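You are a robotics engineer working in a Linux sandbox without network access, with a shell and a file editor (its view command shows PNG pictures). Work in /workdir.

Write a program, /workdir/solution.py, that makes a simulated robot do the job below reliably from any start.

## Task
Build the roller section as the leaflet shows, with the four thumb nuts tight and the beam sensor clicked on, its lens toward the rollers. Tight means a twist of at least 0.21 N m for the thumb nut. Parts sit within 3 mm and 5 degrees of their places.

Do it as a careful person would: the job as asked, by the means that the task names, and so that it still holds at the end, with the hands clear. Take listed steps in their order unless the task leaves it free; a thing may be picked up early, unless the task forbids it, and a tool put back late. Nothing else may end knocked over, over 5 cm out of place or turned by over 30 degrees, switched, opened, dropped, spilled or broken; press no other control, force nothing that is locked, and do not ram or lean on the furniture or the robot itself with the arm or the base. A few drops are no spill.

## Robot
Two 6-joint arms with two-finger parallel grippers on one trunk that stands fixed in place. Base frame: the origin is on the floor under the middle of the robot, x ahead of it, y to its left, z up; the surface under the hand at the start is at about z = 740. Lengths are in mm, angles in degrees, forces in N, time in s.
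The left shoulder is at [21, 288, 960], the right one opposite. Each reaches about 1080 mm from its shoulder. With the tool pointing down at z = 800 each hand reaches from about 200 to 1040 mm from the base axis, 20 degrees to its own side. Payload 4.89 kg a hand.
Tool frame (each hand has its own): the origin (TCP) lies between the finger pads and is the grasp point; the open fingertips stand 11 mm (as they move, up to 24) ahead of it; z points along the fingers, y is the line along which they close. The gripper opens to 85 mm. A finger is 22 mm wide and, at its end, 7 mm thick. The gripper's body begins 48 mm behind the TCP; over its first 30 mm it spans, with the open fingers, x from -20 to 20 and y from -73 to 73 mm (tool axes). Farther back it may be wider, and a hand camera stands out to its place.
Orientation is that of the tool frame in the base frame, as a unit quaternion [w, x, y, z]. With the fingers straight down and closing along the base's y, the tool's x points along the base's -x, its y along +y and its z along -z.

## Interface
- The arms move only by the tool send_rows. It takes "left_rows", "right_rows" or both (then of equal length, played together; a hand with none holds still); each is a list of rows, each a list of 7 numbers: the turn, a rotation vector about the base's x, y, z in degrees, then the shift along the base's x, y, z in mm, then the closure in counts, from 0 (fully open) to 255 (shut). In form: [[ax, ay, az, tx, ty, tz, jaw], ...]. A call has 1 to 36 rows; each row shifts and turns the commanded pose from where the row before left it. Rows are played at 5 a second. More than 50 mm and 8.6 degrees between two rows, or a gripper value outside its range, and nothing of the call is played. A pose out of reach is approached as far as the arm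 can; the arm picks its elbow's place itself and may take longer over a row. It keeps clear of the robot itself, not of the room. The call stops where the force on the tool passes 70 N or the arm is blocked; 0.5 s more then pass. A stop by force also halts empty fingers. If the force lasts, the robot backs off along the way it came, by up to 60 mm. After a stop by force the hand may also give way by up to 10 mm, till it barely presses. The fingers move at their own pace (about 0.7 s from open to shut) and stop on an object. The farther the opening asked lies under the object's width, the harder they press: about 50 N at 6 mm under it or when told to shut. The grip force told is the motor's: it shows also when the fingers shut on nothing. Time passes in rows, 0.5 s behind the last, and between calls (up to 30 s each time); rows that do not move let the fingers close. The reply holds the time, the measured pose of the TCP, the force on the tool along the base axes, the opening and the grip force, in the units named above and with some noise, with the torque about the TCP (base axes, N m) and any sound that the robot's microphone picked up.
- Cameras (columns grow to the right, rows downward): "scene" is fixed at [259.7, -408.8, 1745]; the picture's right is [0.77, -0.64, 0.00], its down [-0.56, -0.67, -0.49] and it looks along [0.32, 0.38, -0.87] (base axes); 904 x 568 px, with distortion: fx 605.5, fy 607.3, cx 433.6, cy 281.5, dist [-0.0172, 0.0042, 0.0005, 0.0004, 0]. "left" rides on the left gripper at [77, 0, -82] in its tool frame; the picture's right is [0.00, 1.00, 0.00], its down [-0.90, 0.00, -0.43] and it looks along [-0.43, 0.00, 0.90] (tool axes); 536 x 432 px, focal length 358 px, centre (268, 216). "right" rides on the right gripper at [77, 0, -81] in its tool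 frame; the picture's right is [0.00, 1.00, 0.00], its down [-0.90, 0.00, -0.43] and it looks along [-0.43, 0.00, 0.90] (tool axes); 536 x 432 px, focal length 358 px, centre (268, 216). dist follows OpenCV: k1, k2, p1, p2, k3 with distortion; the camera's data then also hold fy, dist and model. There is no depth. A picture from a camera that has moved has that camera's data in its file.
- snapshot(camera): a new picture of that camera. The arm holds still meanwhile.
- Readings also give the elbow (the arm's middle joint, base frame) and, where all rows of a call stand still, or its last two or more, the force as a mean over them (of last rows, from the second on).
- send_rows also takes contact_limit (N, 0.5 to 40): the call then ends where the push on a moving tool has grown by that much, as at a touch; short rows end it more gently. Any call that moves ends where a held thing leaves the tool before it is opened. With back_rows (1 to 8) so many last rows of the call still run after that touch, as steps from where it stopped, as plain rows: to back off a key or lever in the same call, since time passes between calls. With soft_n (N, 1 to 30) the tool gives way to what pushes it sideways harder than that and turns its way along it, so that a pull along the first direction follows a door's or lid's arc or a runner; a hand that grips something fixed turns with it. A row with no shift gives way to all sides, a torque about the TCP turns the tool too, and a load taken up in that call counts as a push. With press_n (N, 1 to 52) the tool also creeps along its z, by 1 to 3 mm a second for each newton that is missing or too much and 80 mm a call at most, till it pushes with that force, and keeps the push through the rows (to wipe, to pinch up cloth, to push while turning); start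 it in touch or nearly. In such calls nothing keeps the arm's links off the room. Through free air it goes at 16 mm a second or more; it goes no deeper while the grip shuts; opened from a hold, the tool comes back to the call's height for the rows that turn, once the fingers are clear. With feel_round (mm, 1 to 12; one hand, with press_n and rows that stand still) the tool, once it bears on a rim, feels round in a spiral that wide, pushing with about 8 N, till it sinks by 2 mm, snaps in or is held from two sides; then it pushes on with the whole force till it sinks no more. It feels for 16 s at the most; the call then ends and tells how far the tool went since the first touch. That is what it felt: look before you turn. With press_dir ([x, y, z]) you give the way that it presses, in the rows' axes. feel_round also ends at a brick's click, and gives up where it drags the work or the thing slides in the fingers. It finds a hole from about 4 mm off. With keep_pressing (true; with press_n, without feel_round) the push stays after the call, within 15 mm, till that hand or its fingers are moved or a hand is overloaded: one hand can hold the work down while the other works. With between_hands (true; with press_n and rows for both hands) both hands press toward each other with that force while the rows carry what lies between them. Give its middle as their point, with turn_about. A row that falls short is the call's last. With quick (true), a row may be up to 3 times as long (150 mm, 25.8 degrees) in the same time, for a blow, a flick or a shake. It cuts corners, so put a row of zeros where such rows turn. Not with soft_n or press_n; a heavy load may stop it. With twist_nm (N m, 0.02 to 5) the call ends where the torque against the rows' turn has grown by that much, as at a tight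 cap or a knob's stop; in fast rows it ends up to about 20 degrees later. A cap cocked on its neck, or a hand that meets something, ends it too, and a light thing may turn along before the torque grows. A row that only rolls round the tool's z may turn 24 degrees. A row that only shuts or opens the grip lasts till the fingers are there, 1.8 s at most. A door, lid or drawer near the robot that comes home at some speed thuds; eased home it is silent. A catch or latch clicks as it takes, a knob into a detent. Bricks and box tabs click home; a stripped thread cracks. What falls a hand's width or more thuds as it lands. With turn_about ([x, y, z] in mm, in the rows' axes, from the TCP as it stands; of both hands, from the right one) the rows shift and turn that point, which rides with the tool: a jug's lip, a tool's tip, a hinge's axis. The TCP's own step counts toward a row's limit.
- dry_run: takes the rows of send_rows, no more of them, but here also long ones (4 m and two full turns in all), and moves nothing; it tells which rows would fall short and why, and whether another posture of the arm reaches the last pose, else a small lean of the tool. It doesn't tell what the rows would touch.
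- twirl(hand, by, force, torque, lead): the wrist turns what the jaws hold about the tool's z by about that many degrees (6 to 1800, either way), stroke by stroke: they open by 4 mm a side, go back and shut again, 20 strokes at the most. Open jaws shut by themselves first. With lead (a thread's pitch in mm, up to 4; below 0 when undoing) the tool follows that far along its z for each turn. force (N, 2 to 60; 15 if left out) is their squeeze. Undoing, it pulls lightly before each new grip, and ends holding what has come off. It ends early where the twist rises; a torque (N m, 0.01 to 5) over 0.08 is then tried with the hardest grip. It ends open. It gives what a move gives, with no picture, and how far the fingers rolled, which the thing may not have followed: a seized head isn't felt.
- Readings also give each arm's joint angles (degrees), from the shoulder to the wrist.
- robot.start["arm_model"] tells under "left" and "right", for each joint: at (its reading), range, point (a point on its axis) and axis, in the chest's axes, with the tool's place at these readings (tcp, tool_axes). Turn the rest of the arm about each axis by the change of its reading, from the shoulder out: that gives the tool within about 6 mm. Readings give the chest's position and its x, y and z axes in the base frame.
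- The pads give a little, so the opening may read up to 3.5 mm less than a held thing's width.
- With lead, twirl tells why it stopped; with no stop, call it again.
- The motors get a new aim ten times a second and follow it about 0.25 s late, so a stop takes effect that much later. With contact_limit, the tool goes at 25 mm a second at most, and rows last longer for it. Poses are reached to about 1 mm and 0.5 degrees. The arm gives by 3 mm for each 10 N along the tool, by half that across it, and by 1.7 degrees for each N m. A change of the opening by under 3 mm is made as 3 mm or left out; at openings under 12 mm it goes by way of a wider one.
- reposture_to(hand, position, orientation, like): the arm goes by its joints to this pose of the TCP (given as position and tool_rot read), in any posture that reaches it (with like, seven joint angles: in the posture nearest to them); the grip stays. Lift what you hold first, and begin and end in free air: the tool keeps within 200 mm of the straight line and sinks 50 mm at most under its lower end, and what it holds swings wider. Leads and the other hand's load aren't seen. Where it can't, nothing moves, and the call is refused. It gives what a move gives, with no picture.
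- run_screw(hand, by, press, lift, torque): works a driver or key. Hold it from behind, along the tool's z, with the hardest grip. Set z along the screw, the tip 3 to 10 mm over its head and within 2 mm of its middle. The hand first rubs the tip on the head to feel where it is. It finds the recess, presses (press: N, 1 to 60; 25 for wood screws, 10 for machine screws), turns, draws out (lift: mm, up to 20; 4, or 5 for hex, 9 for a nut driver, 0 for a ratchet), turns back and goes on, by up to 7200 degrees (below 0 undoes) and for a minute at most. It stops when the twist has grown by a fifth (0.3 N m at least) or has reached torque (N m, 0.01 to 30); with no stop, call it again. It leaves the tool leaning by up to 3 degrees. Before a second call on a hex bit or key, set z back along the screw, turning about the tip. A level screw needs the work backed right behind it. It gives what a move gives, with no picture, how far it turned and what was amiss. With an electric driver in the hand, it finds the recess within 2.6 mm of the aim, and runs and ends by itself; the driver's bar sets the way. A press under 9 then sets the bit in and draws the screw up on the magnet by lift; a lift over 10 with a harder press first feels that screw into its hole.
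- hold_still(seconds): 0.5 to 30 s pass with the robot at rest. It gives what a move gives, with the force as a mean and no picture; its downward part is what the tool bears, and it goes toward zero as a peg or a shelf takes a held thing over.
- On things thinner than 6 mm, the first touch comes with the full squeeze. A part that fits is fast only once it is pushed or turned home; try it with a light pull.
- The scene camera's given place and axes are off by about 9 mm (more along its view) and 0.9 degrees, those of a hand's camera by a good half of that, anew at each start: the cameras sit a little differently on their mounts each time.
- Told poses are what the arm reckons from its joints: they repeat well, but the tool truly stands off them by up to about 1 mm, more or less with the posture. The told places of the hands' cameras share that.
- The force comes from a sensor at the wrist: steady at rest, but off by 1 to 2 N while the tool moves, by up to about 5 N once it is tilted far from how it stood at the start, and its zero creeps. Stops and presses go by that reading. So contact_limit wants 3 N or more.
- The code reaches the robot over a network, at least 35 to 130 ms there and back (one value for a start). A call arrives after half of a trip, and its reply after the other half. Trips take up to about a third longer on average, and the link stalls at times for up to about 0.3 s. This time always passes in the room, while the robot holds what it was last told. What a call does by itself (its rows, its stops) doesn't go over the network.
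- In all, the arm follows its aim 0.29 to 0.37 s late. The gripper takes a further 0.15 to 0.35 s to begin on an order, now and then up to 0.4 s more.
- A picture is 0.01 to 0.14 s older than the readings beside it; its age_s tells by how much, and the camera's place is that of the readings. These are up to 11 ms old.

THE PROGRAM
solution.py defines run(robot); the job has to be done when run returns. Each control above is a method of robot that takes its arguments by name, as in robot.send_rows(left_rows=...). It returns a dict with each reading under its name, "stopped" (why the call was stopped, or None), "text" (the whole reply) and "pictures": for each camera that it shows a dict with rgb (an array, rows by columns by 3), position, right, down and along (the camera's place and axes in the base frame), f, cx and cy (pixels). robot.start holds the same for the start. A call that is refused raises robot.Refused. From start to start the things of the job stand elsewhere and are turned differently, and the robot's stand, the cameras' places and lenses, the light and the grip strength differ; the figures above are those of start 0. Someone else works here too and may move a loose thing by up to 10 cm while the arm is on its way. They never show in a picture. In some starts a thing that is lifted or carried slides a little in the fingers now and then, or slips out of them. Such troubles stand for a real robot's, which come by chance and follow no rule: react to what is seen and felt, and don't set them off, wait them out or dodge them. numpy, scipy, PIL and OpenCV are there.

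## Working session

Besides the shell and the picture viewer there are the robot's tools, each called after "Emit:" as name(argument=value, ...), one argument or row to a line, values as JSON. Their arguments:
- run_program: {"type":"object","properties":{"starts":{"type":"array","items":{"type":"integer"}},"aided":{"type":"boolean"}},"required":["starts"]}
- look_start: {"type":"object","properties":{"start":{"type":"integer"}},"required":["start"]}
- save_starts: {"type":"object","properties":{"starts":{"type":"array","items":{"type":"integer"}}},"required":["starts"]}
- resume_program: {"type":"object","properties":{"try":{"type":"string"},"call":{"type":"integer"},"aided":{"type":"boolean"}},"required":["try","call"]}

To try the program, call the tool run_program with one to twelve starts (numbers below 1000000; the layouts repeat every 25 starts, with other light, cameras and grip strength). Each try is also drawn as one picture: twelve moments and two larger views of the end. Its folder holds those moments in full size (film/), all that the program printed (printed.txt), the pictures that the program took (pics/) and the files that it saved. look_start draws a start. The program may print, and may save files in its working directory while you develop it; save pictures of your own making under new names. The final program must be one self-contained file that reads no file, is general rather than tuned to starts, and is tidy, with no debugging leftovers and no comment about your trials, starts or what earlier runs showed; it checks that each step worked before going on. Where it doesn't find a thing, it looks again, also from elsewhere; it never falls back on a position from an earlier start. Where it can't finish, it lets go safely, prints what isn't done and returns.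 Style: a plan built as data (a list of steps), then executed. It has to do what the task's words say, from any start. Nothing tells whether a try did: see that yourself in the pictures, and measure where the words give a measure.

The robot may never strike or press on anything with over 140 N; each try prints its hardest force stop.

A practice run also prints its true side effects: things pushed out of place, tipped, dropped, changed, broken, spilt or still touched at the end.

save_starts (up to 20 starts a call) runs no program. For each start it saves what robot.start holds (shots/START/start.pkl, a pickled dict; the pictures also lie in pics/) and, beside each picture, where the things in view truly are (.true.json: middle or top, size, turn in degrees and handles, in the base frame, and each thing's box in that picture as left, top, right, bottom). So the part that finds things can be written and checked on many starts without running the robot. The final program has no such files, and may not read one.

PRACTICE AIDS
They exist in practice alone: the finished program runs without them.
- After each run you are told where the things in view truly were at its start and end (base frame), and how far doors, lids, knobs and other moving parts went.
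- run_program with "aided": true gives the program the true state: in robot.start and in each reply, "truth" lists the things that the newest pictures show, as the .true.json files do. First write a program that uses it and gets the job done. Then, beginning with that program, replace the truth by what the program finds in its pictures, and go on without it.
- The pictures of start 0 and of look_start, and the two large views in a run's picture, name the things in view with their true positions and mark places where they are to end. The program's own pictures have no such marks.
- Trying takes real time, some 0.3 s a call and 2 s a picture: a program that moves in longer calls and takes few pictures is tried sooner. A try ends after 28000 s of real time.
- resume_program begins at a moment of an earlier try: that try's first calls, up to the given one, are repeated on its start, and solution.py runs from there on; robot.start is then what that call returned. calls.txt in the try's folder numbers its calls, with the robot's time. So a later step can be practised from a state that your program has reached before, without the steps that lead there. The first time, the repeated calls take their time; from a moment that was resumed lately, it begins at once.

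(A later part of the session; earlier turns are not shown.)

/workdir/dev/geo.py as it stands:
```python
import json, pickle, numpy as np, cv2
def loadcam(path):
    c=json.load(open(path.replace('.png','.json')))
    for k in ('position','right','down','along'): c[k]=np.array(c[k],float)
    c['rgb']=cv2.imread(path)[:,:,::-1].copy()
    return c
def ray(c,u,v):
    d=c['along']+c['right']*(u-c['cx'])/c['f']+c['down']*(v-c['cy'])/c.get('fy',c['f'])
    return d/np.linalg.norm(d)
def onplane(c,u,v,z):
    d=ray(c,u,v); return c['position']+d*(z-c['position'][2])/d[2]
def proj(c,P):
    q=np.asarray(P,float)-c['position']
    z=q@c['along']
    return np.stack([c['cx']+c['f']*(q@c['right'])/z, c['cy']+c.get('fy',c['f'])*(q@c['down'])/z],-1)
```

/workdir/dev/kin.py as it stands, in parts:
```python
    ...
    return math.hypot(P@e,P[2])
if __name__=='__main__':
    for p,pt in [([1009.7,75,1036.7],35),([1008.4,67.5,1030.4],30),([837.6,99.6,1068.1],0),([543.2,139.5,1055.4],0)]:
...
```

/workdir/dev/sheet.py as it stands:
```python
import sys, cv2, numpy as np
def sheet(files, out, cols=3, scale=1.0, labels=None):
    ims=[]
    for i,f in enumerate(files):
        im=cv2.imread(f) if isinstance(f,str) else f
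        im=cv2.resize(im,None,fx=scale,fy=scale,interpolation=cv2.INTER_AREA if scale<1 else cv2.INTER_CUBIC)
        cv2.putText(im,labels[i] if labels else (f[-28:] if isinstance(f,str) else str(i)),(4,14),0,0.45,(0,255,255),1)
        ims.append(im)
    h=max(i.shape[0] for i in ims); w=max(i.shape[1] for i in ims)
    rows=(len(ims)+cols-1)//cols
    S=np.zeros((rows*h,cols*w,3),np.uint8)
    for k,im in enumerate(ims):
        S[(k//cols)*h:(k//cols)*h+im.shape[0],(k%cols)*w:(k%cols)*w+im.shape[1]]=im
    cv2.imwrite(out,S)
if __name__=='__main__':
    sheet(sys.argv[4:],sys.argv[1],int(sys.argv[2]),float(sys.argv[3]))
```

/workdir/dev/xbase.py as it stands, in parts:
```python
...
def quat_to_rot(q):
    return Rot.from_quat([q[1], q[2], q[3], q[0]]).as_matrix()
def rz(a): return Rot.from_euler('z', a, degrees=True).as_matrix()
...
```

View /workdir/view/a.png

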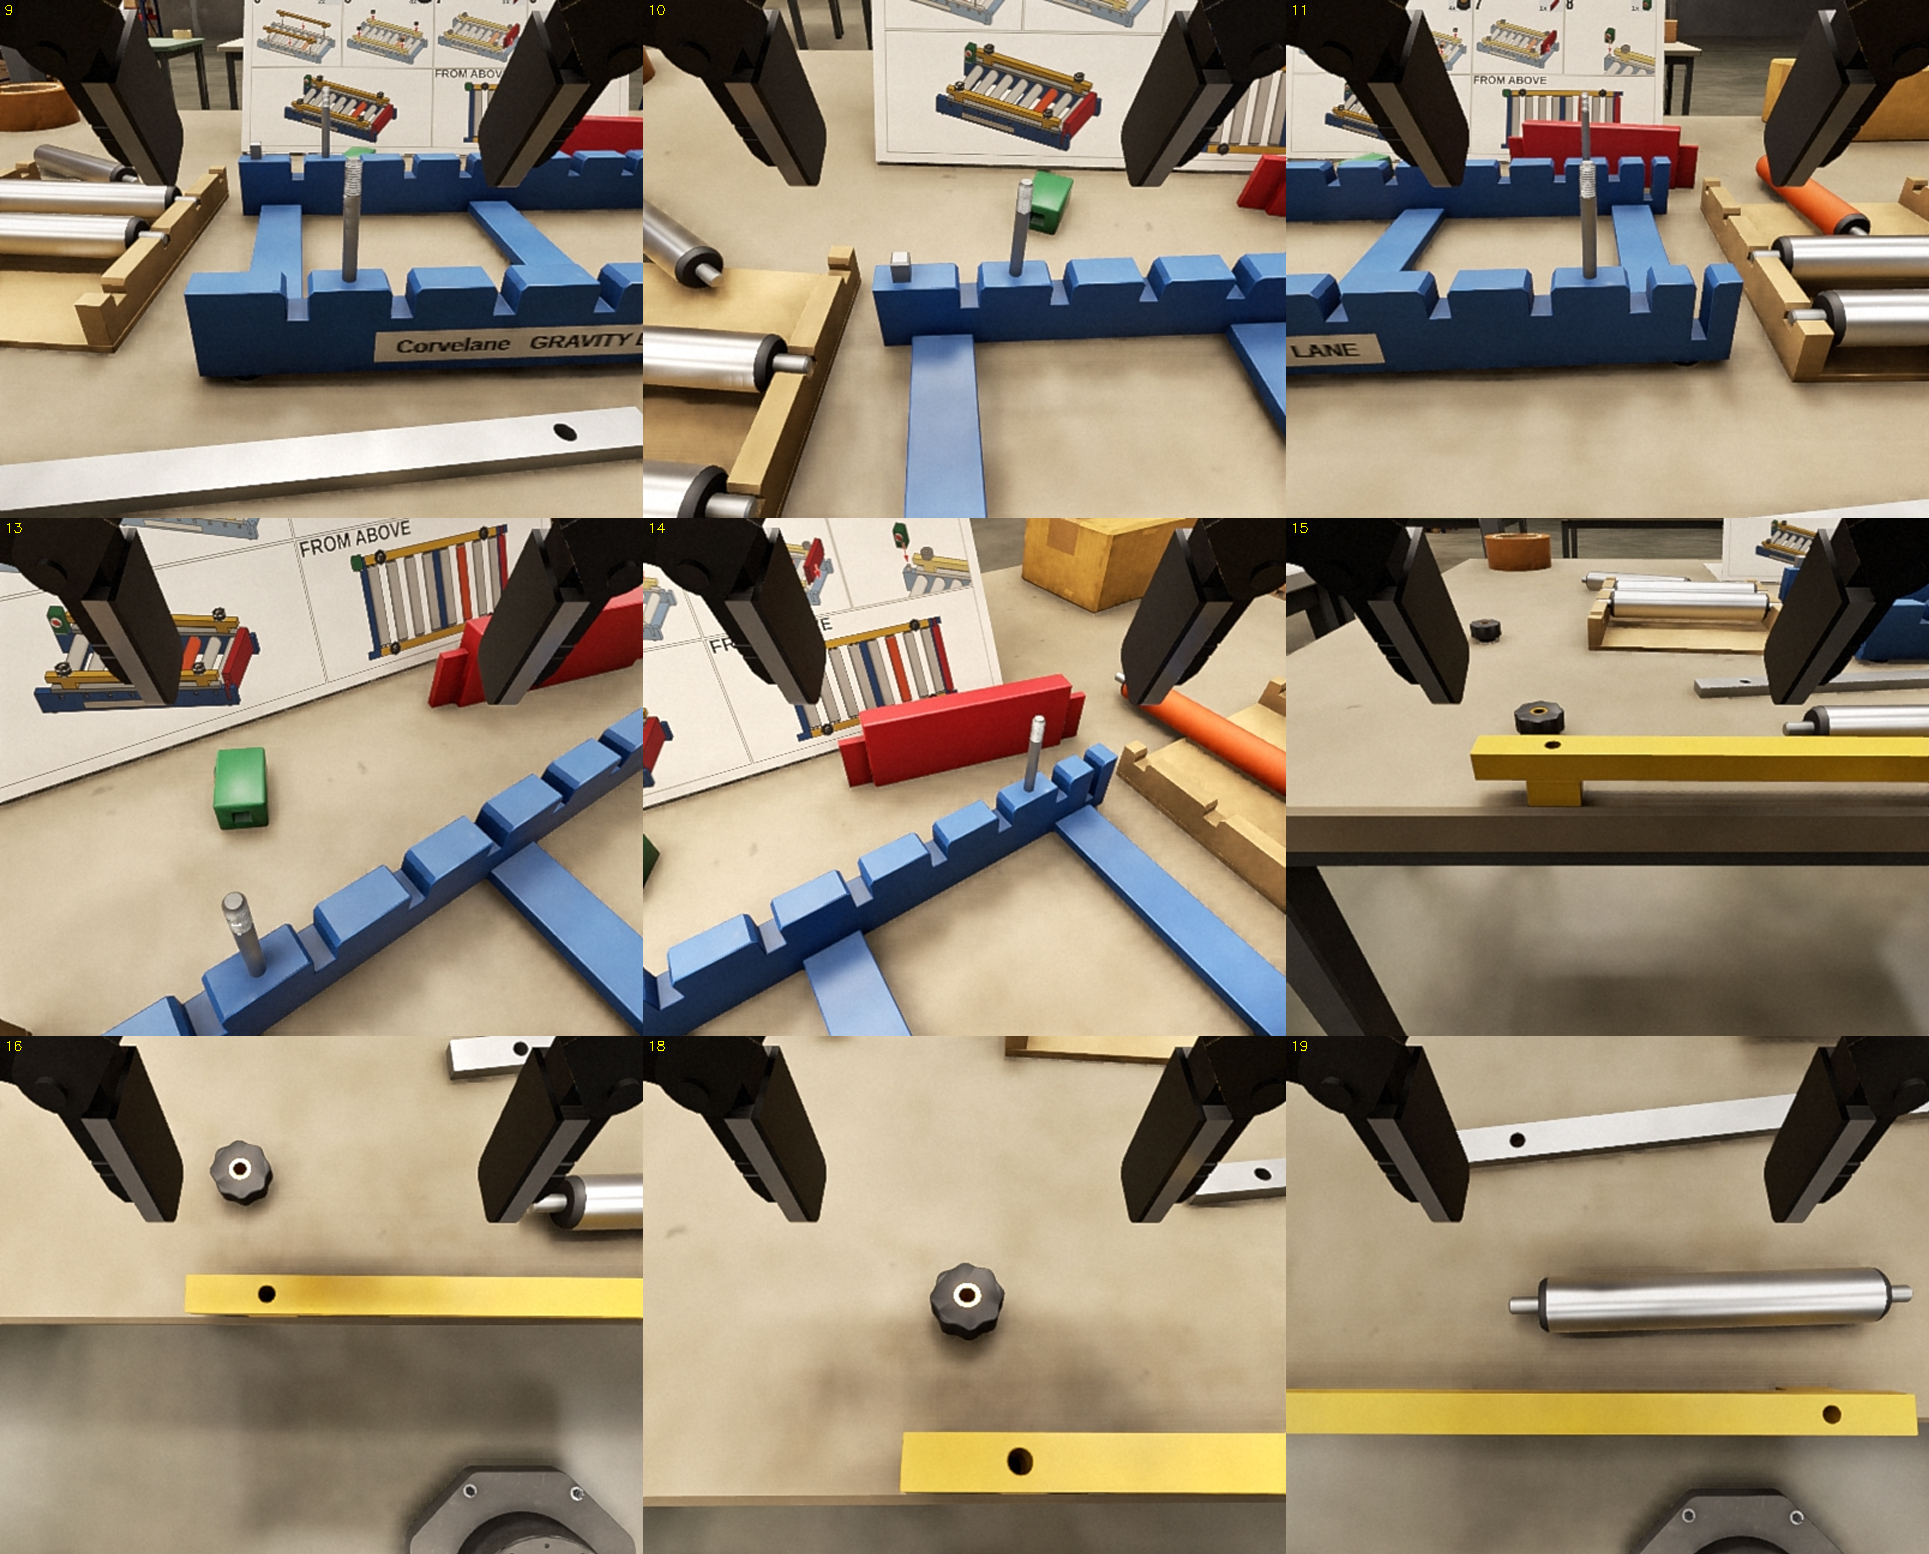

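```bash
cd /workdir; cat > dev/rect.py <<'E'
import numpy as np, cv2
from geo import proj
def rect(p, O, U, V, ur, vr, s=4, grid=10):
    u=np.arange(ur[0],ur[1],1/s); v=np.arange(vr[1],vr[0],-1/s)
    P=np.asarray(O,float)+u[None,:,None]*np.asarray(U,float)+v[:,None,None]*np.asarray(V,float)
    q=proj(p,P).astype(np.float32)-0.5
    im=cv2.remap(p['rgb'][:,:,::-1],q[...,0],q[...,1],cv2.INTER_CUBIC)
    im=np.ascontiguousarray(im)
    for a in range(int(np.ceil(ur[0]/grid))*grid,ur[1],grid):
        x=int((a-ur[0])*s); im[::4,x]=(0,0,255); cv2.putText(im,str(a),(x+1,10),0,0.3,(0,255,255),1)
    for a in range(int(np.ceil(vr[0]/grid))*grid,vr[1],grid):
        y=min(int((vr[1]-a)*s),im.shape[0]-1); im[y,::4]=(0,0,255); cv2.putText(im,str(a),(1,y-1),0,0.3,(0,255,255),1)
    return im
E
cd dev; python3 - <<'E'
import pickle
from rect import *; from xbase import *; from sheet import sheet
P=pickle.load(open('../runs/005_start0/pics.pkl','rb'))
R=rz(-87); O=np.array([794.5,9,740])
a=rect(P[9],O-92*R[:,1],R[:,0],[0,0,1],(-200,-20),(-10,100),5)
b=rect(P[11],O-92*R[:,1],R[:,0],[0,0,1],(20,200),(-10,100),5)
c=rect(P[2],O+[0,0,42],R[:,0],R[:,1],(-200,-20),(-100,100),5)
d=rect(P[12],O+[0,0,42],R[:,0],R[:,1],(20,200),(-100,100),5)
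cv2.imwrite('../view/a.png',np.vstack([np.hstack([a,b]),np.hstack([c,d])[:330],np.hstack([c,d])[-250:]]))
E
```

```text
(no output)
```

View /workdir/view/a.png

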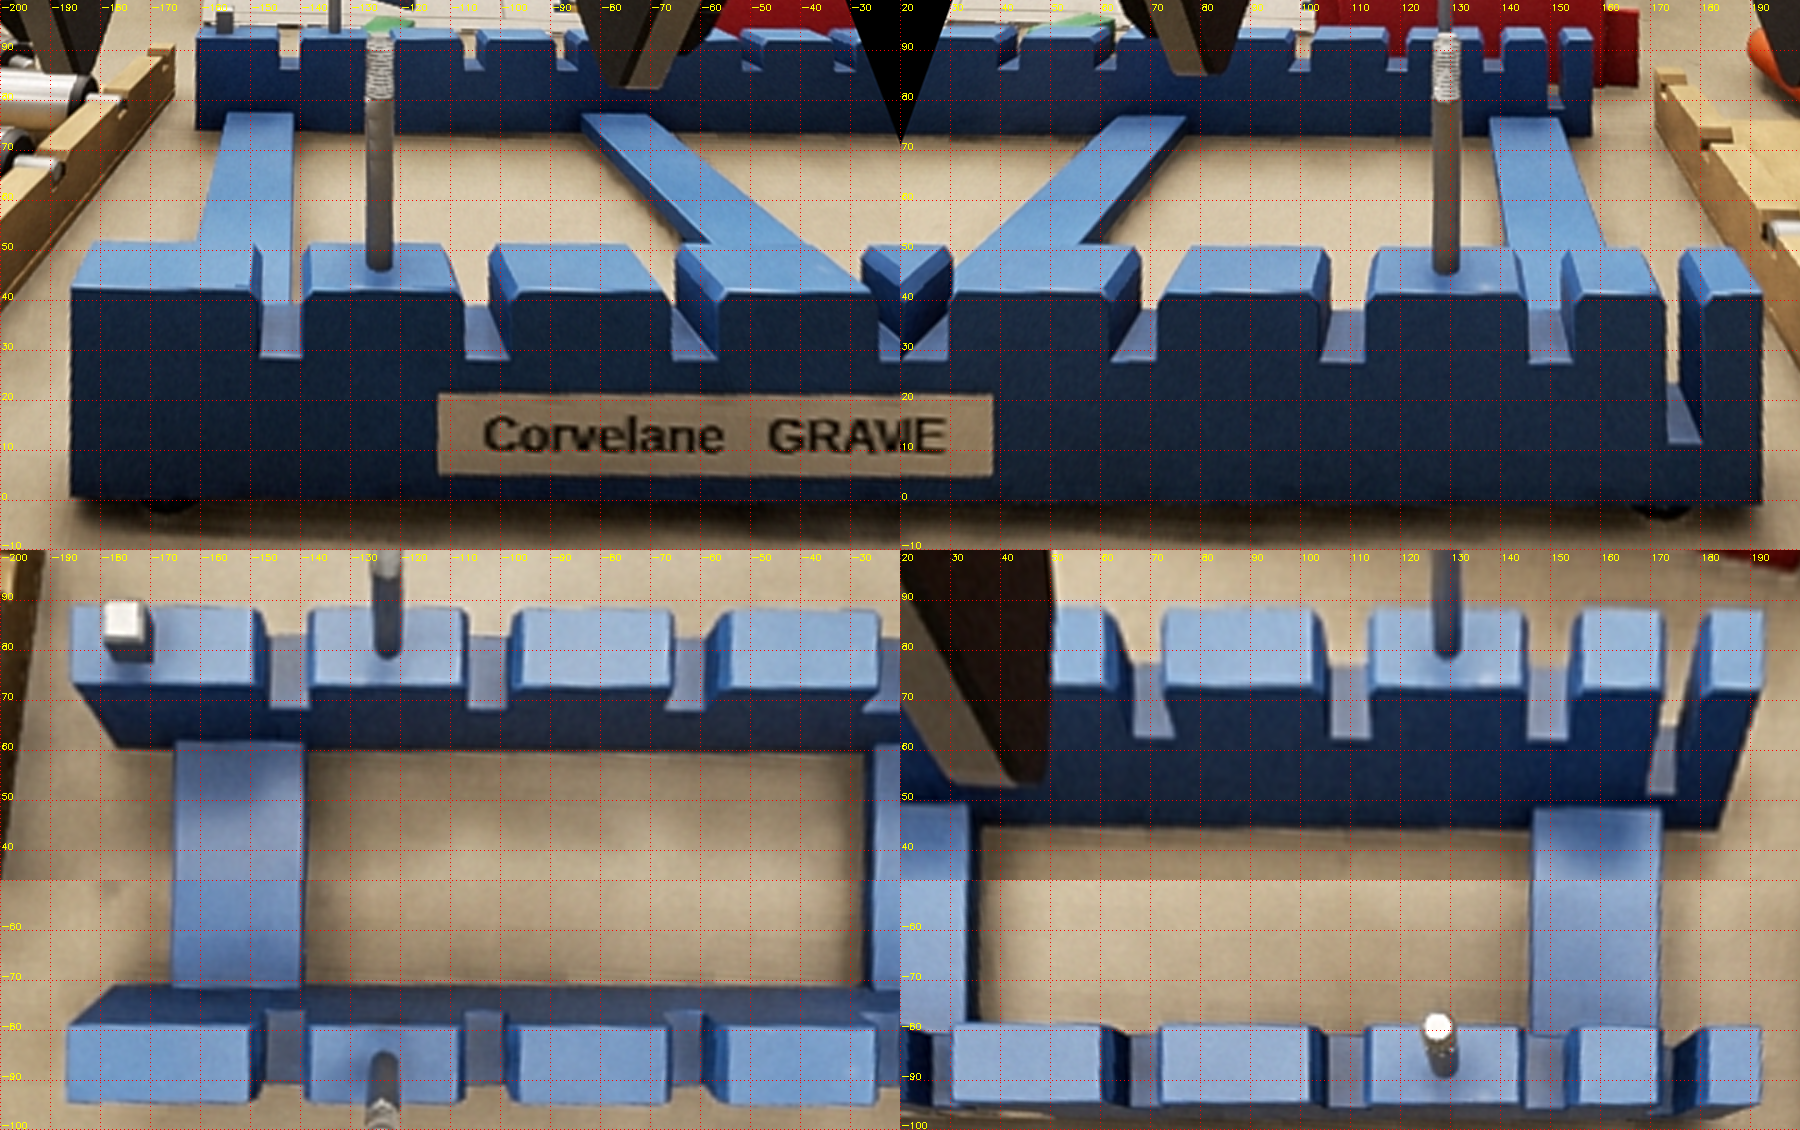

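```bash
cd /workdir/dev; python3 - <<'E'
import pickle
from xbase import *
P=pickle.load(open('../runs/005_start0/pics.pkl','rb'))
def mount(p,tcp,R):
    C=np.stack([p['right'],p['down'],p['along']],1)
    M=R.T@C
    return R.T@(p['position']-tcp), Rot.from_matrix(M).as_rotvec(degrees=True)
for p in P[:24:2]: print(*mount(p,p['tcp'],p['R']), p['age_s'])
print()
for s in range(8):
    d=pickle.load(open(f'../shots/{s}/start.pkl','rb'))
    print(s,*[a for h in ('left','right') for a in mount(d['pictures'][h],np.array(d[h+'_position']),quat_to_rot(d[h+'_tool_rot']))])
print(P[0].keys()); import cv2; print(cv2.__version__, np.__version__)
import scipy; print(scipy.__version__)
E
python3 - <<'E'
import cv2,sys,pickle
from sheet import sheet
P=pickle.load(open('../runs/005_start0/pics.pkl','rb'))
f=lambda i:((P[i]['rgb'][:,:,::-1]/255.)**0.6*255).astype('uint8')
I=[23,25,27,29,30,32]
sheet([f(i) for i in I],'../view/a.png',3,1.0,[str(P[s]['width']) for s in I])
E
```

```text
[ 78.1  -1.6 -80.8] [-20.08 -19.94  88.24] 0.033
[ 77.67  -1.61 -80.46] [-20.02 -20.04  88.29] 0.029
[ 76.27  -1.67 -80.33] [-19.96 -19.96  88.29] 0.039
[ 75.66  -0.64 -80.61] [-19.99 -20.03  88.33] 0.02
[ 78.29   0.66 -80.71] [-20.04 -19.94  88.23] 0.023
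[ 78.34  -1.35 -81.15] [-20.05 -19.95  88.39] 0.037
[ 78.06  -1.72 -80.74] [-20.11 -19.96  88.31] 0.037
[ 77.01  -1.91 -80.82] [-19.94 -19.96  88.33] 0.035
[ 78.11  -1.61 -80.51] [-19.98 -19.95  88.25] 0.045
[ 78.15  -2.13 -80.54] [-20.06 -19.95  88.22] 0.043
[ 77.73  -1.75 -80.33] [-19.99 -19.96  88.3 ] 0.038
[ 75.56  -0.96 -80.14] [-20.02 -19.97  88.39] 0.033

0 [ 78.   -1.4 -80.7] [-20.06 -19.96  88.25] [ 76.7    0.75 -81.3 ] [-20.05 -19.95  88.34]
1 [ 75.4   0.2 -81.1] [-19.95 -19.95  88.44] [ 77.5  -0.3 -81. ] [-19.93 -19.99  88.43]
2 [ 76.1  -1.  -81. ] [-19.93 -20.03  88.29] [ 77.6    0.44 -81.1 ] [-19.96 -19.97  88.26]
3 [ 75.4   0.9 -80.7] [-19.88 -19.88  88.36] [ 77.7  -0.4 -81.2] [-19.94 -19.92  88.32]
4 [ 75.3   1.1 -80.8] [-19.95 -19.88  88.38] [ 77.5   -0.46 -81.3 ] [-20.   -19.83  88.37]
5 [ 79.    0.7 -80.5] [-20.   -20.06  88.39] [ 76.1  -0.3 -81.2] [-20.   -20.05  88.38]
6 [ 77.8   -1.86 -80.6 ] [-20.06 -19.96  88.35] [ 76.5   1.1 -81. ] [-20.08 -19.99  88.4 ]
7 [ 76.1   -1.14 -80.9 ] [-19.98 -20.1   88.42] [ 77.3   0.7 -81.2] [-20.   -20.03  88.38]
dict_keys(['position', 'right', 'down', 'along', 'f', 'cx', 'cy', 'age_s', 'rgb', 'name', 'truth', 'tcp', 'R', 'width'])
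4.12.0 2.3.5
1.16.1
```

View /workdir/view/a.png

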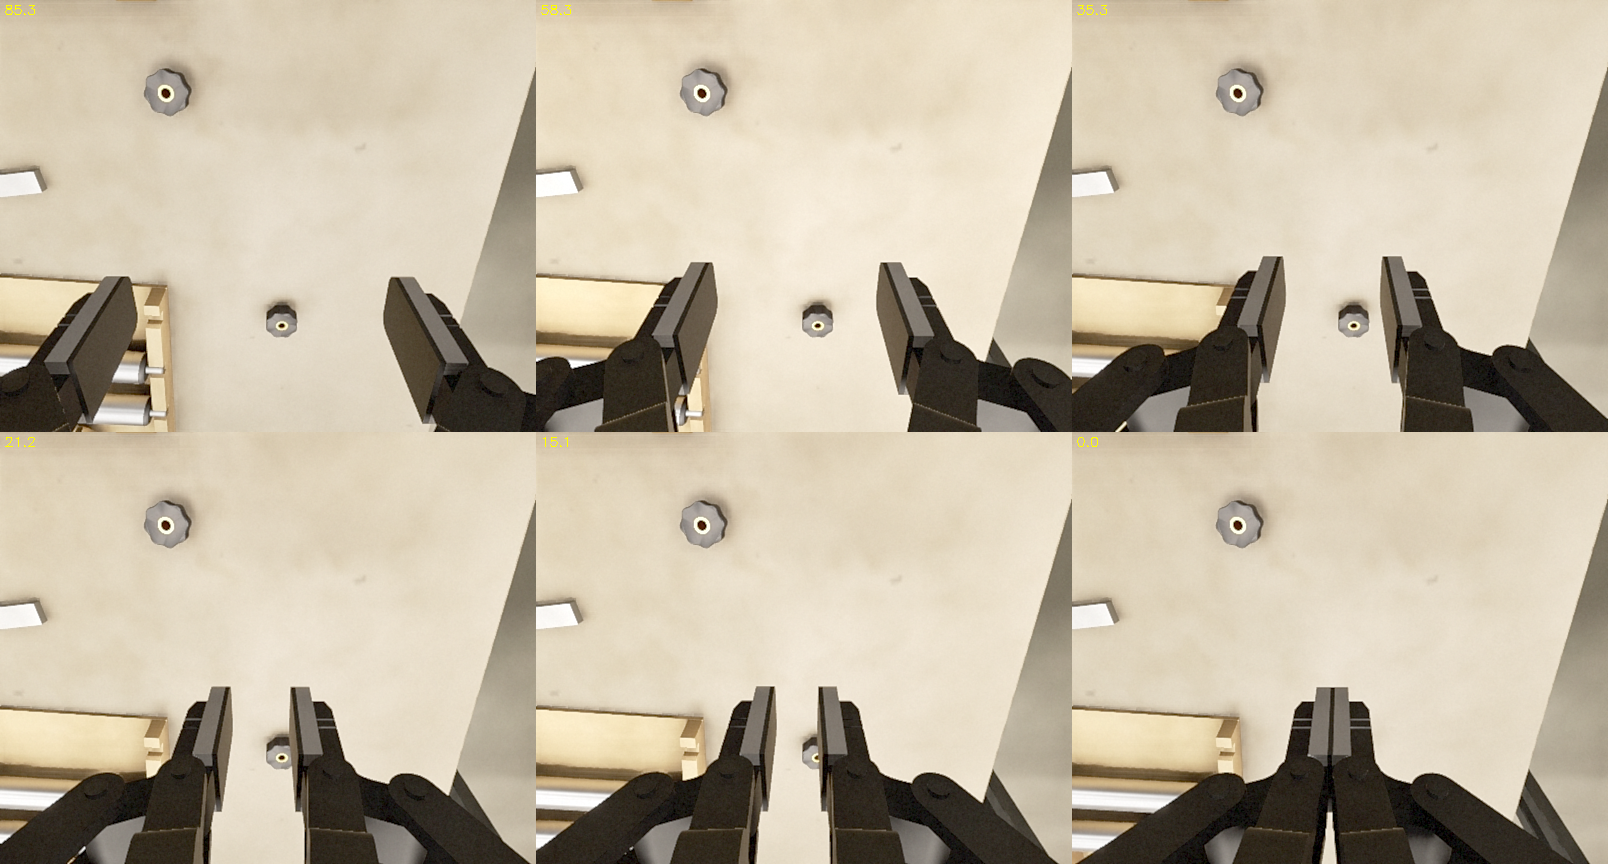

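```bash
mkdir -p /workdir/dev/src; cd /workdir/dev; cat > src/10_head.py <<'E'
"""Builds the roller section of the leaflet with two arms and their hand cameras.

Lengths are in mm, angles in degrees, forces in N. A pose is a 4 x 4 matrix.
"""
import itertools
import math
from collections import namedtuple

import cv2
import numpy as np
from scipy.spatial import cKDTree
from scipy.spatial.transform import Rotation

X, Y, Z = np.eye(3)


# ------------------------------------------------------------------------------------ poses

def pose(turn=None, at=(0, 0, 0)):
    result = np.eye(4)
    if turn is not None:
        result[:3, :3] = turn
    result[:3, 3] = at
    return result


def shift(x=0.0, y=0.0, z=0.0):
    return pose(at=(x, y, z))


def turn(axis, degrees=1.0):
    return pose(Rotation.from_rotvec(np.asarray(axis, float) * degrees, degrees=True).as_matrix())


def inverse(p):
    return pose(p[:3, :3].T, -p[:3, :3].T @ p[:3, 3])


def apply(p, points):
    return np.asarray(points, float) @ p[:3, :3].T + p[:3, 3]


def moved(p, by):
    """The pose p shifted along the base axes."""
    return pose(p[:3, :3], p[:3, 3] + by)


def turn_vector(matrix):
    return Rotation.from_matrix(matrix[:3, :3]).as_rotvec(degrees=True)


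def nudged(p, step):
    """The pose p shifted and turned along its own axes by six small amounts."""
    return p @ pose(turn(step[3:])[:3, :3], step[:3])


def offset(start, end):
    """The six amounts by which start has to be nudged to become end."""
    between = inverse(start) @ end
    return np.r_[between[:3, 3], turn_vector(between)]


def heading(vector):
    return math.degrees(math.atan2(vector[1], vector[0]))


def unit(vector):
    return vector / (np.linalg.norm(vector, axis=-1, keepdims=True) + 1e-12)


def flat(x, y, z, yaw):
    return shift(x, y, z) @ turn(Z, yaw)
E
cat > src/20_shapes.py <<'E'


# ------------------------------------------------------------------------------------ shapes

class Solid:
    """A convex prism: a counter-clockwise polygon in the plane across an axis, drawn along it."""

    def __init__(self, polygon, axis, low, high, round_=False, edged=True):
        a, b, along = np.roll(np.eye(3), -(axis + 1), 0)
        polygon = np.asarray(polygon, float)
        ring = polygon[:, :1] * a + polygon[:, 1:] * b
        sides = unit(np.cross(np.roll(ring, -1, 0) - ring, along))
        self.planes = np.vstack([np.c_[sides, -(sides * ring).sum(1)], np.r_[-along, low], np.r_[along, -high]])
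        self.corners = np.vstack([ring + low * along, ring + high * along])
        self.barrel = (ring.mean(0), along, np.linalg.norm(ring[0] - ring.mean(0)), low, high) if round_ else None
        self.edges = []
        for i, (p, q) in enumerate(zip(ring, np.roll(ring, -1, 0)) if edged else ()):
            self.edges += [(p + h * along, q + h * along, sides[i], s * along) for h, s in ((low, -1), (high, 1))]
            if not round_:
                self.edges.append((p + low * along, p + high * along, sides[i], sides[i - 1]))


def box(x, y, z, edged=True):
    return Solid([(x[0], y[0]), (x[1], y[0]), (x[1], y[1]), (x[0], y[1])], 2, *z, edged=edged)


def circle(middle, radius, count=20):
    angles = np.arange(count) * 2 * math.pi / count
    return np.asarray(middle, float) + radius * np.c_[np.cos(angles), np.sin(angles)]


def cylinder(middle, radius, axis, low, high):
    return Solid(circle(middle, radius), axis, low, high, round_=True)


def mark(polygon, axis, level, facing):
    """The edges of a hole or a patch on a face."""
    a, b, along = np.roll(np.eye(3), -(axis + 1), 0)
    ring = np.asarray(polygon, float) @ np.array([a, b]) + level * along
    return [(p, q, facing * along, facing * along) for p, q in zip(ring, np.roll(ring, -1, 0))]


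class Shape:
    """A union of solids, with points along its edges."""

    def __init__(self, solids, marks=(), spacing=3.0):
        self.solids, self.spacing = solids, spacing
        self.corners = np.vstack([s.corners for s in solids])
        self.low, self.high = self.corners.min(0), self.corners.max(0)
        self.spheres = [(s.corners.mean(0), np.linalg.norm(s.corners - s.corners.mean(0), axis=1).max())
                        for s in solids]
        rows = [self.dotted(*edge) for s in solids for edge in s.edges]
        dots = np.vstack(rows) if rows else np.zeros((0, 12))
        across = unit(dots[:, 6:9] - dots[:, 9:12])
        rise = unit(dots[:, 6:9] + dots[:, 9:12])
        buried = np.any([self.depth(dots[:, :3] + 0.3 * way) > -0.02 for way in (across, -across, rise)], 0)
        self.dots = np.vstack([dots[~buried]] + [self.dotted(*edge) for edge in marks])

    def dotted(self, p, q, face, other_face):
        count = max(1, int(np.linalg.norm(q - p) / self.spacing))
        points = p + ((np.arange(count) + 0.5) / count)[:, None] * (q - p)
        return np.c_[points, np.tile(np.r_[unit(q - p), face, other_face], (count, 1))]

    def depth(self, points, within=np.inf):
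        """How deep the points lie in the shape; outside, about minus their distance."""
        best = np.full(len(points), -min(within, 1e3))
        for solid, (middle, radius) in zip(self.solids, self.spheres):
            near = np.flatnonzero(((points - middle) ** 2).sum(1) < (radius + within) ** 2)
            if len(near):
                inside = -(points[near] @ solid.planes[:, :3].T + solid.planes[:, 3]).max(1)
                best[near] = np.maximum(best[near], inside)
        return best

    def hides(self, eye, points, shrink=0.25):
        """Which of the points cannot be seen from the eye."""
        hidden = np.zeros(len(points), bool)
        rays = points - eye
        ways = unit(rays)
        for solid, (middle, radius) in zip(self.solids, self.spheres):
            to_middle = middle - eye
            near = np.flatnonzero(to_middle @ to_middle - (ways @ to_middle) ** 2 < (radius + abs(shrink)) ** 2)
            if len(near):
                slope = rays[near] @ solid.planes[:, :3].T + 1e-9
                meet = -(solid.planes[:, :3] @ eye + solid.planes[:, 3] + shrink) / slope
                enter = np.where(slope < 0, meet, 0).max(1)
                leave = np.where(slope > 0, meet, 1).min(1)
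                hidden[near] |= enter < leave
        return hidden

    def outline(self, eye):
        """Visible edge points, their directions and, for those on a silhouette, the way out of it."""
        rows = [self.dots]
        for solid in self.solids:
            if solid.barrel and solid.edges:
                middle, along, radius, low, high = solid.barrel
                toward = eye - middle - along * ((eye - middle) @ along)
                share = radius / max(np.linalg.norm(toward), radius * 1.01)
                for side in (-1, 1):
                    out = share * unit(toward) + side * math.sqrt(1 - share ** 2) * np.cross(along, unit(toward))
                    foot = middle + radius * out
                    rows.append(self.dotted(foot + low * along, foot + high * along,
                                            out + unit(toward), out - unit(toward)))
        dots = np.vstack(rows)
        facing = np.stack([((eye - dots[:, :3]) * dots[:, k:k + 3]).sum(1) > 0 for k in (6, 9)])
        dots, rim = dots[facing.any(0)], (facing.sum(0) == 1)[facing.any(0)]
        seen = ~self.hides(eye, dots[:, :3])
        return dots[seen, :3], dots[seen, 3:6], ((dots[:, 6:9] + dots[:, 9:12]) * rim[:, None])[seen]


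class Body:
    """A shape at a pose."""

    def __init__(self, kind, at, shape=None):
        self.kind, self.pose, self.shape = kind, at, shape or SHAPES[kind]

    @property
    def at(self):
        return self.pose[:3, 3]

    def hides(self, eye, points, shrink=0.25):
        back = inverse(self.pose)
        return self.shape.hides(apply(back, eye), apply(back, points), shrink)
E
cat > src/25_parts.py <<'E'


# ------------------------------------------------------------------------------------ the parts
# The frame's x runs from the sensor's end to the end stop, its y toward the sensor's side,
# and its origin lies on the table. The other parts have their origin in their middle.

SLOTS = [-147.0 + 42 * i for i in range(8)]
SIDE_Y, SIDE_TOP, SLOT_FLOOR = 84.0, 44.0, 30.0
STUD_X, STUD_TOP = 126.0, 95.0
STOP_X, STOP_FLOOR = 175.0, 14.0
PEG_X, PEG_TOP = -178.0, 52.0


def frame_shape(BOT=2.0, SW=4.5, CH=2.0, EW=3.5, CB=10.0, CW=15.0, CX=160.0, PW=4.0, HL=190.0, HW=8.0, SR=3.0):
    solids = []
    gaps = [(x - SW, x + SW, SLOT_FLOOR) for x in SLOTS] + [(STOP_X - EW, STOP_X + EW, STOP_FLOOR)]
    ends = [-HL] + [x for gap in gaps for x in gap[:2]] + [HL]
    for y in (-SIDE_Y, SIDE_Y):
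        across = (y - HW, y + HW)
        solids.append(box((-HL, HL), across, (BOT, STOP_FLOOR)))
        solids.append(box((-HL, gaps[-1][0]), across, (STOP_FLOOR, SLOT_FLOOR)))
        for a, b in zip(ends[::2], ends[1::2]):
            cut_a, cut_b = (CH if abs(x) < HL else 0.01 for x in (a, b))
            tooth = [(STOP_FLOOR, a), (SIDE_TOP - cut_a, a), (SIDE_TOP, a + cut_a),
                     (SIDE_TOP, b - cut_b), (SIDE_TOP - cut_b, b), (STOP_FLOOR, b)]
            solids.append(Solid(tooth, 1, *across))
        solids += [cylinder((x, y), SR, 2, SIDE_TOP, STUD_TOP) for x in (-STUD_X, STUD_X)]
    solids += [box((x - CW, x + CW), (HW - SIDE_Y, SIDE_Y - HW), (BOT, CB)) for x in (-CX, 0, CX)]
    solids.append(box((PEG_X - PW, PEG_X + PW), (SIDE_Y - PW, SIDE_Y + PW), (SIDE_TOP, PEG_TOP)))
    return Shape(solids, spacing=4.0)


SHAPES = {'frame': frame_shape()}
E
cat > src/30_view.py <<'E'


# ------------------------------------------------------------------------------------ pictures

def tip_lead(width):
    """How far the fingertips stand ahead of the TCP at an opening."""
    return float(np.interp(width, (0, 16, 30, 45, 60, 72, 86), (24.0, 23.9, 23.2, 21.5, 18.7, 15.6, 11.0)))


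def finger_shadow(width):
    """Boxes in the tool frame that cover all of the gripper that its own camera sees."""
    inner, tip = width / 2, tip_lead(width)
    solids = []
    for side in (-1, 1):
        for half_x, thickness, z in ((11, 8, (-40, 0)), (9, 16, (-45, -12)), (20, 60, (-90, -38))):
            y = sorted((side * inner, side * (inner + thickness)))
            solids.append(box((-half_x, half_x), y, (tip + z[0], tip + z[1]), edged=False))
    return Shape(solids)


class View:
    """A picture of a hand camera. The camera's pose is the tool's, followed by the hand's mount."""

    def __init__(self, picture, tool, width, hand):
        self.rgb = picture['rgb'].astype(np.float32)
        self.f, self.centre = picture['f'], np.array([picture['cx'], picture['cy']]) - 0.5
        self.size = np.array(self.rgb.shape[1::-1])
        self.tool, self.hand = tool, hand
        self.fingers = Body('fingers', tool, finger_shadow(width))
        self.smooth = cv2.GaussianBlur(self.rgb, (0, 0), 0.7)

    @property
    def camera(self):
        return self.tool @ self.hand.mount

    @property
    def eye(self):
        return self.camera[:3, 3]

    def project(self, points):
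        local = apply(inverse(self.camera), points)
        return self.f * local[..., :2] / np.maximum(local[..., 2:], 1.0) + self.centre

    def on_level(self, pixels, z):
        """Where the rays of the pixels meet the level z."""
        pixels = np.asarray(pixels, float)
        rays = np.concatenate([(pixels - self.centre) / self.f, np.ones(pixels.shape[:-1] + (1,))], -1)
        rays = rays @ self.camera[:3, :3].T
        return self.eye + rays * ((z - self.eye[2]) / np.minimum(rays[..., 2:], -1e-3))

    def shows(self, points, others=(), border=4):
        pixels = self.project(points)
        seen = ((pixels >= border) & (pixels < self.size - 1 - border)).all(1)
        for body, grow in [(self.fingers, 2.0)] + [(other, 1.0) for other in others]:
            which = np.flatnonzero(seen)
            seen[which] = ~body.hides(self.eye, points[which], -grow)
        return seen


def sample(image, pixels):
    pixels = pixels.astype(np.float32)
    return cv2.remap(image, pixels[..., 0], pixels[..., 1], cv2.INTER_LINEAR, borderMode=cv2.BORDER_REPLICATE)


Matches = namedtuple('Matches', 'points slope miss weight')


def match_edges(view, body, reach, others=(), by_colour=False):
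    """Seeks the body's edges in the picture, up to reach pixels across each of them.

    Gives the edge points, the pixels that each moves across its edge per mm, the pixels
    by which it misses the picture's edge, and how clear that edge is (0 to 1).
    """
    points, ways, outs = body.shape.outline(apply(inverse(body.pose), view.eye))
    points, ways, outs = apply(body.pose, points), ways @ body.pose[:3, :3].T, outs @ body.pose[:3, :3].T
    pixels = view.project(points)
    along = view.project(points + 0.1 * ways) - pixels
    keep = view.shows(points, others) & (np.linalg.norm(along, axis=1) > 0.02)
    along = unit(along)
    across = np.c_[-along[:, 1], along[:, 0]]
    if by_colour:
        keep &= np.abs(outs).sum(1) > 0
    elif keep.any():
        i, j = cKDTree(pixels).query_pairs(5.0, output_type='ndarray').T
        gap = np.abs(((pixels[i] - pixels[j]) * across[i]).sum(1))
        close = (gap > 0.6) & (gap < 2.4) & (np.abs((along[i] * along[j]).sum(1)) > 0.97)
        keep[i[close]] = keep[j[close]] = False
    if keep.sum() < 3:
        return Matches(np.zeros((0, 3)), np.zeros((0, 3)), np.zeros(0), np.zeros(0))
    points, pixels, along, across, outs = (a[keep] for a in (points, pixels, along, across, outs))
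    slope = np.stack([((view.project(points + 0.1 * axis) - pixels) * across).sum(1) / 0.1 for axis in (X, Y, Z)], 1)

    steps = np.arange(-reach - 1.0, reach + 1.01, 0.5)
    lines = pixels[:, None] + steps[None, :, None] * across[:, None]
    image = view.likeness(body.kind) if by_colour else view.smooth
    profile = sum(sample(image, lines + s * along[:, None]) for s in (-1, 0, 1)) / 3
    change = profile[:, 2:] - profile[:, :-2]
    if by_colour:
        strength, clear = -change * np.sign((slope * outs).sum(1))[:, None], 0.12
    else:
        strength, clear = np.linalg.norm(change, axis=2), 16.0
    peak = (strength[:, 1:-1] >= strength[:, :-2]) & (strength[:, 1:-1] > strength[:, 2:])
    merit = np.minimum(strength[:, 1:-1], 3 * clear) * peak * np.exp(-0.8 * (steps[2:-2] / reach) ** 2)
    best, rows = merit.argmax(1) + 1, np.arange(len(points))
    before, top, after = (strength[rows, best + k] for k in (-1, 0, 1))
    miss = steps[best + 1] + 0.25 * np.clip((before - after) / (before - 2 * top + after - 1e-9), -1, 1)
    return Matches(points, slope, miss, np.clip(top / clear - 0.25, 0, 1) * (merit.max(1) > 0))


def equations(matches, frame, softness):
    """Weighted rows that tie a nudge of the pose 'frame' to the misses of the edges."""
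    slope = matches.slope @ frame[:3, :3]
    arm = apply(inverse(frame), matches.points)
    weight = np.sqrt(matches.weight / (1 + (matches.miss / softness) ** 2))
    return np.c_[slope, np.radians(np.cross(arm, slope))] * weight[:, None], matches.miss * weight
E
cat > build.py <<'E'
import glob,sys,os
here=os.path.dirname(os.path.abspath(__file__))
def source(upto=99):
    return ''.join(open(f).read() for f in sorted(glob.glob(here+'/src/*.py')) if int(os.path.basename(f)[:2])<=upto)
if __name__=='__main__':
    open(here+'/sol.py','w').write(source())
    open(here+'/../solution.py','w').write(source()+''.join(open(here+'/'+f).read() for f in sys.argv[1:]))
E
cat > m1.py <<'E'
import pickle,time
from build import source
exec(source(30))
np.set_printoptions(precision=2, suppress=True, linewidth=160)
class H: pass
P=pickle.load(open('../runs/005_start0/pics.pkl','rb'))
def camof(p):
    u,_,vt=np.linalg.svd(np.stack([p['right'],p['down'],p['along']],1)); return pose(u@vt,p['position'])
NOM=pose(np.array([[0,1,0],[-.9026,0,-.4305],[-.4305,0,.9026]]).T,(77,0,-81)); u,_,vt=np.linalg.svd(NOM[:3,:3]); NOM[:3,:3]=u@vt
def mkviews(P,k,h):
    V=[]
    for p in P:
        t=camof(p)@inverse(NOM); t[:3,3]=p['tcp']+k*(t[:3,3]-p['tcp'])
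        V.append(View(p,t,p['width'],h))
    return V
def bundle(V,fr,h,reaches=(8,8,5,5,3,3,2,2,2),jit=(0.3,0.03)):
    told=[v.tool.copy() for v in V]
    for reach in reaches:
        n=12+6*len(V); A=np.zeros((n,n)); b=np.zeros(n); rs=[]
        for i,v in enumerate(V):
            m=match_edges(v,fr,reach)
            soft=reach/5
            J1,r=equations(m,fr.pose,soft); J2,_=equations(m,v.camera,soft); J3,_=equations(m,v.tool,soft)
            J=np.c_[J1,-J2,-J3]; idx=np.r_[0:12,12+6*i:18+6*i]
            A[np.ix_(idx,idx)]+=J.T@J; b[idx]+=J.T@r
            w=1/np.repeat(jit,3)**2*(10 if reach>4 else 1)
            A[idx[12:],idx[12:]]+=w; b[idx[12:]]-=w*offset(told[i],v.tool)
            rs.append(np.median(np.abs(m.miss[m.weight>.5])))
        A+=np.eye(n)*1e-3
        d=np.linalg.solve(A,b)
        fr.pose=nudged(fr.pose,d[:6]); h.mount=nudged(h.mount,d[6:12])
        for i,v in enumerate(V): v.tool=nudged(v.tool,d[12+6*i:18+6*i])
    J=np.array([np.r_[v.tool[:3,3]-t[:3,3],offset(t,v.tool)[3:]] for v,t in zip(V,told)])
    return np.array(rs),J
def draw(v,bodies,s=2,reach=2,others=()):
    im=cv2.resize(v.rgb[:,:,::-1].astype(np.uint8),None,fx=s,fy=s,interpolation=cv2.INTER_CUBIC)
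    for b in bodies:
        m=match_edges(v,b,reach,others)
        for q,ms,w in zip(v.project(m.points),m.miss,m.weight):
            cv2.circle(im,tuple(((q+.5)*s*16-8).astype(int)),16,(128,128,128) if w<.3 else (0,255,0) if abs(ms)<.5 else (0,0,255),-1,cv2.LINE_AA,4)
    return im
if __name__=='__main__':
  for k in (0,1,-1):
    h=H(); h.mount=NOM.copy()
    V=mkviews(P[:15],k,h); fr=Body('frame',flat(794.5,9,740,-87))
    t=time.time(); rs,J=bundle(V,fr,h)
    print('k',k,'mount',h.mount[:3,3],offset(NOM,h.mount)[3:],'frame',fr.at,turn_vector(fr.pose),'jit',J.std(0),time.time()-t); print(rs)
    if k==0: cv2.imwrite('../view/a.png',np.hstack([draw(V[i],[fr]) for i in (1,11)]))
E
python3 m1.py
```

```text
k 0 mount [ 77.29   2.89 -86.74] [-0.22 -0.14  0.01] frame [794.51   9.82 742.6 ] [  0.25  -0.02 -87.23] jit [0.27 0.12 0.27 0.01 0.01 0.02] 0.9467446804046631
[0.34 0.36 0.38 0.29 0.32 0.37 0.33 0.28 0.36 0.34 0.37 0.35 0.45 0.36 0.27]
k 1 mount [ 77.39   2.75 -86.03] [-0.23 -0.13  0.01] frame [793.56   8.3  741.66] [  0.24  -0.02 -87.23] jit [0.2  0.17 0.32 0.01 0.01 0.01] 0.912700891494751
[0.34 0.35 0.38 0.29 0.31 0.36 0.34 0.28 0.36 0.35 0.36 0.37 0.46 0.48 0.29]
k -1 mount [ 77.21   2.93 -87.37] [-0.22 -0.13  0.01] frame [795.47  11.35 743.5 ] [  0.26  -0.02 -87.22] jit [0.36 0.13 0.26 0.01 0.01 0.02] 0.8491480350494385
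[0.34 0.36 0.38 0.29 0.34 0.36 0.33 0.27 0.36 0.34 0.36 0.34 0.45 0.37 0.26]
```

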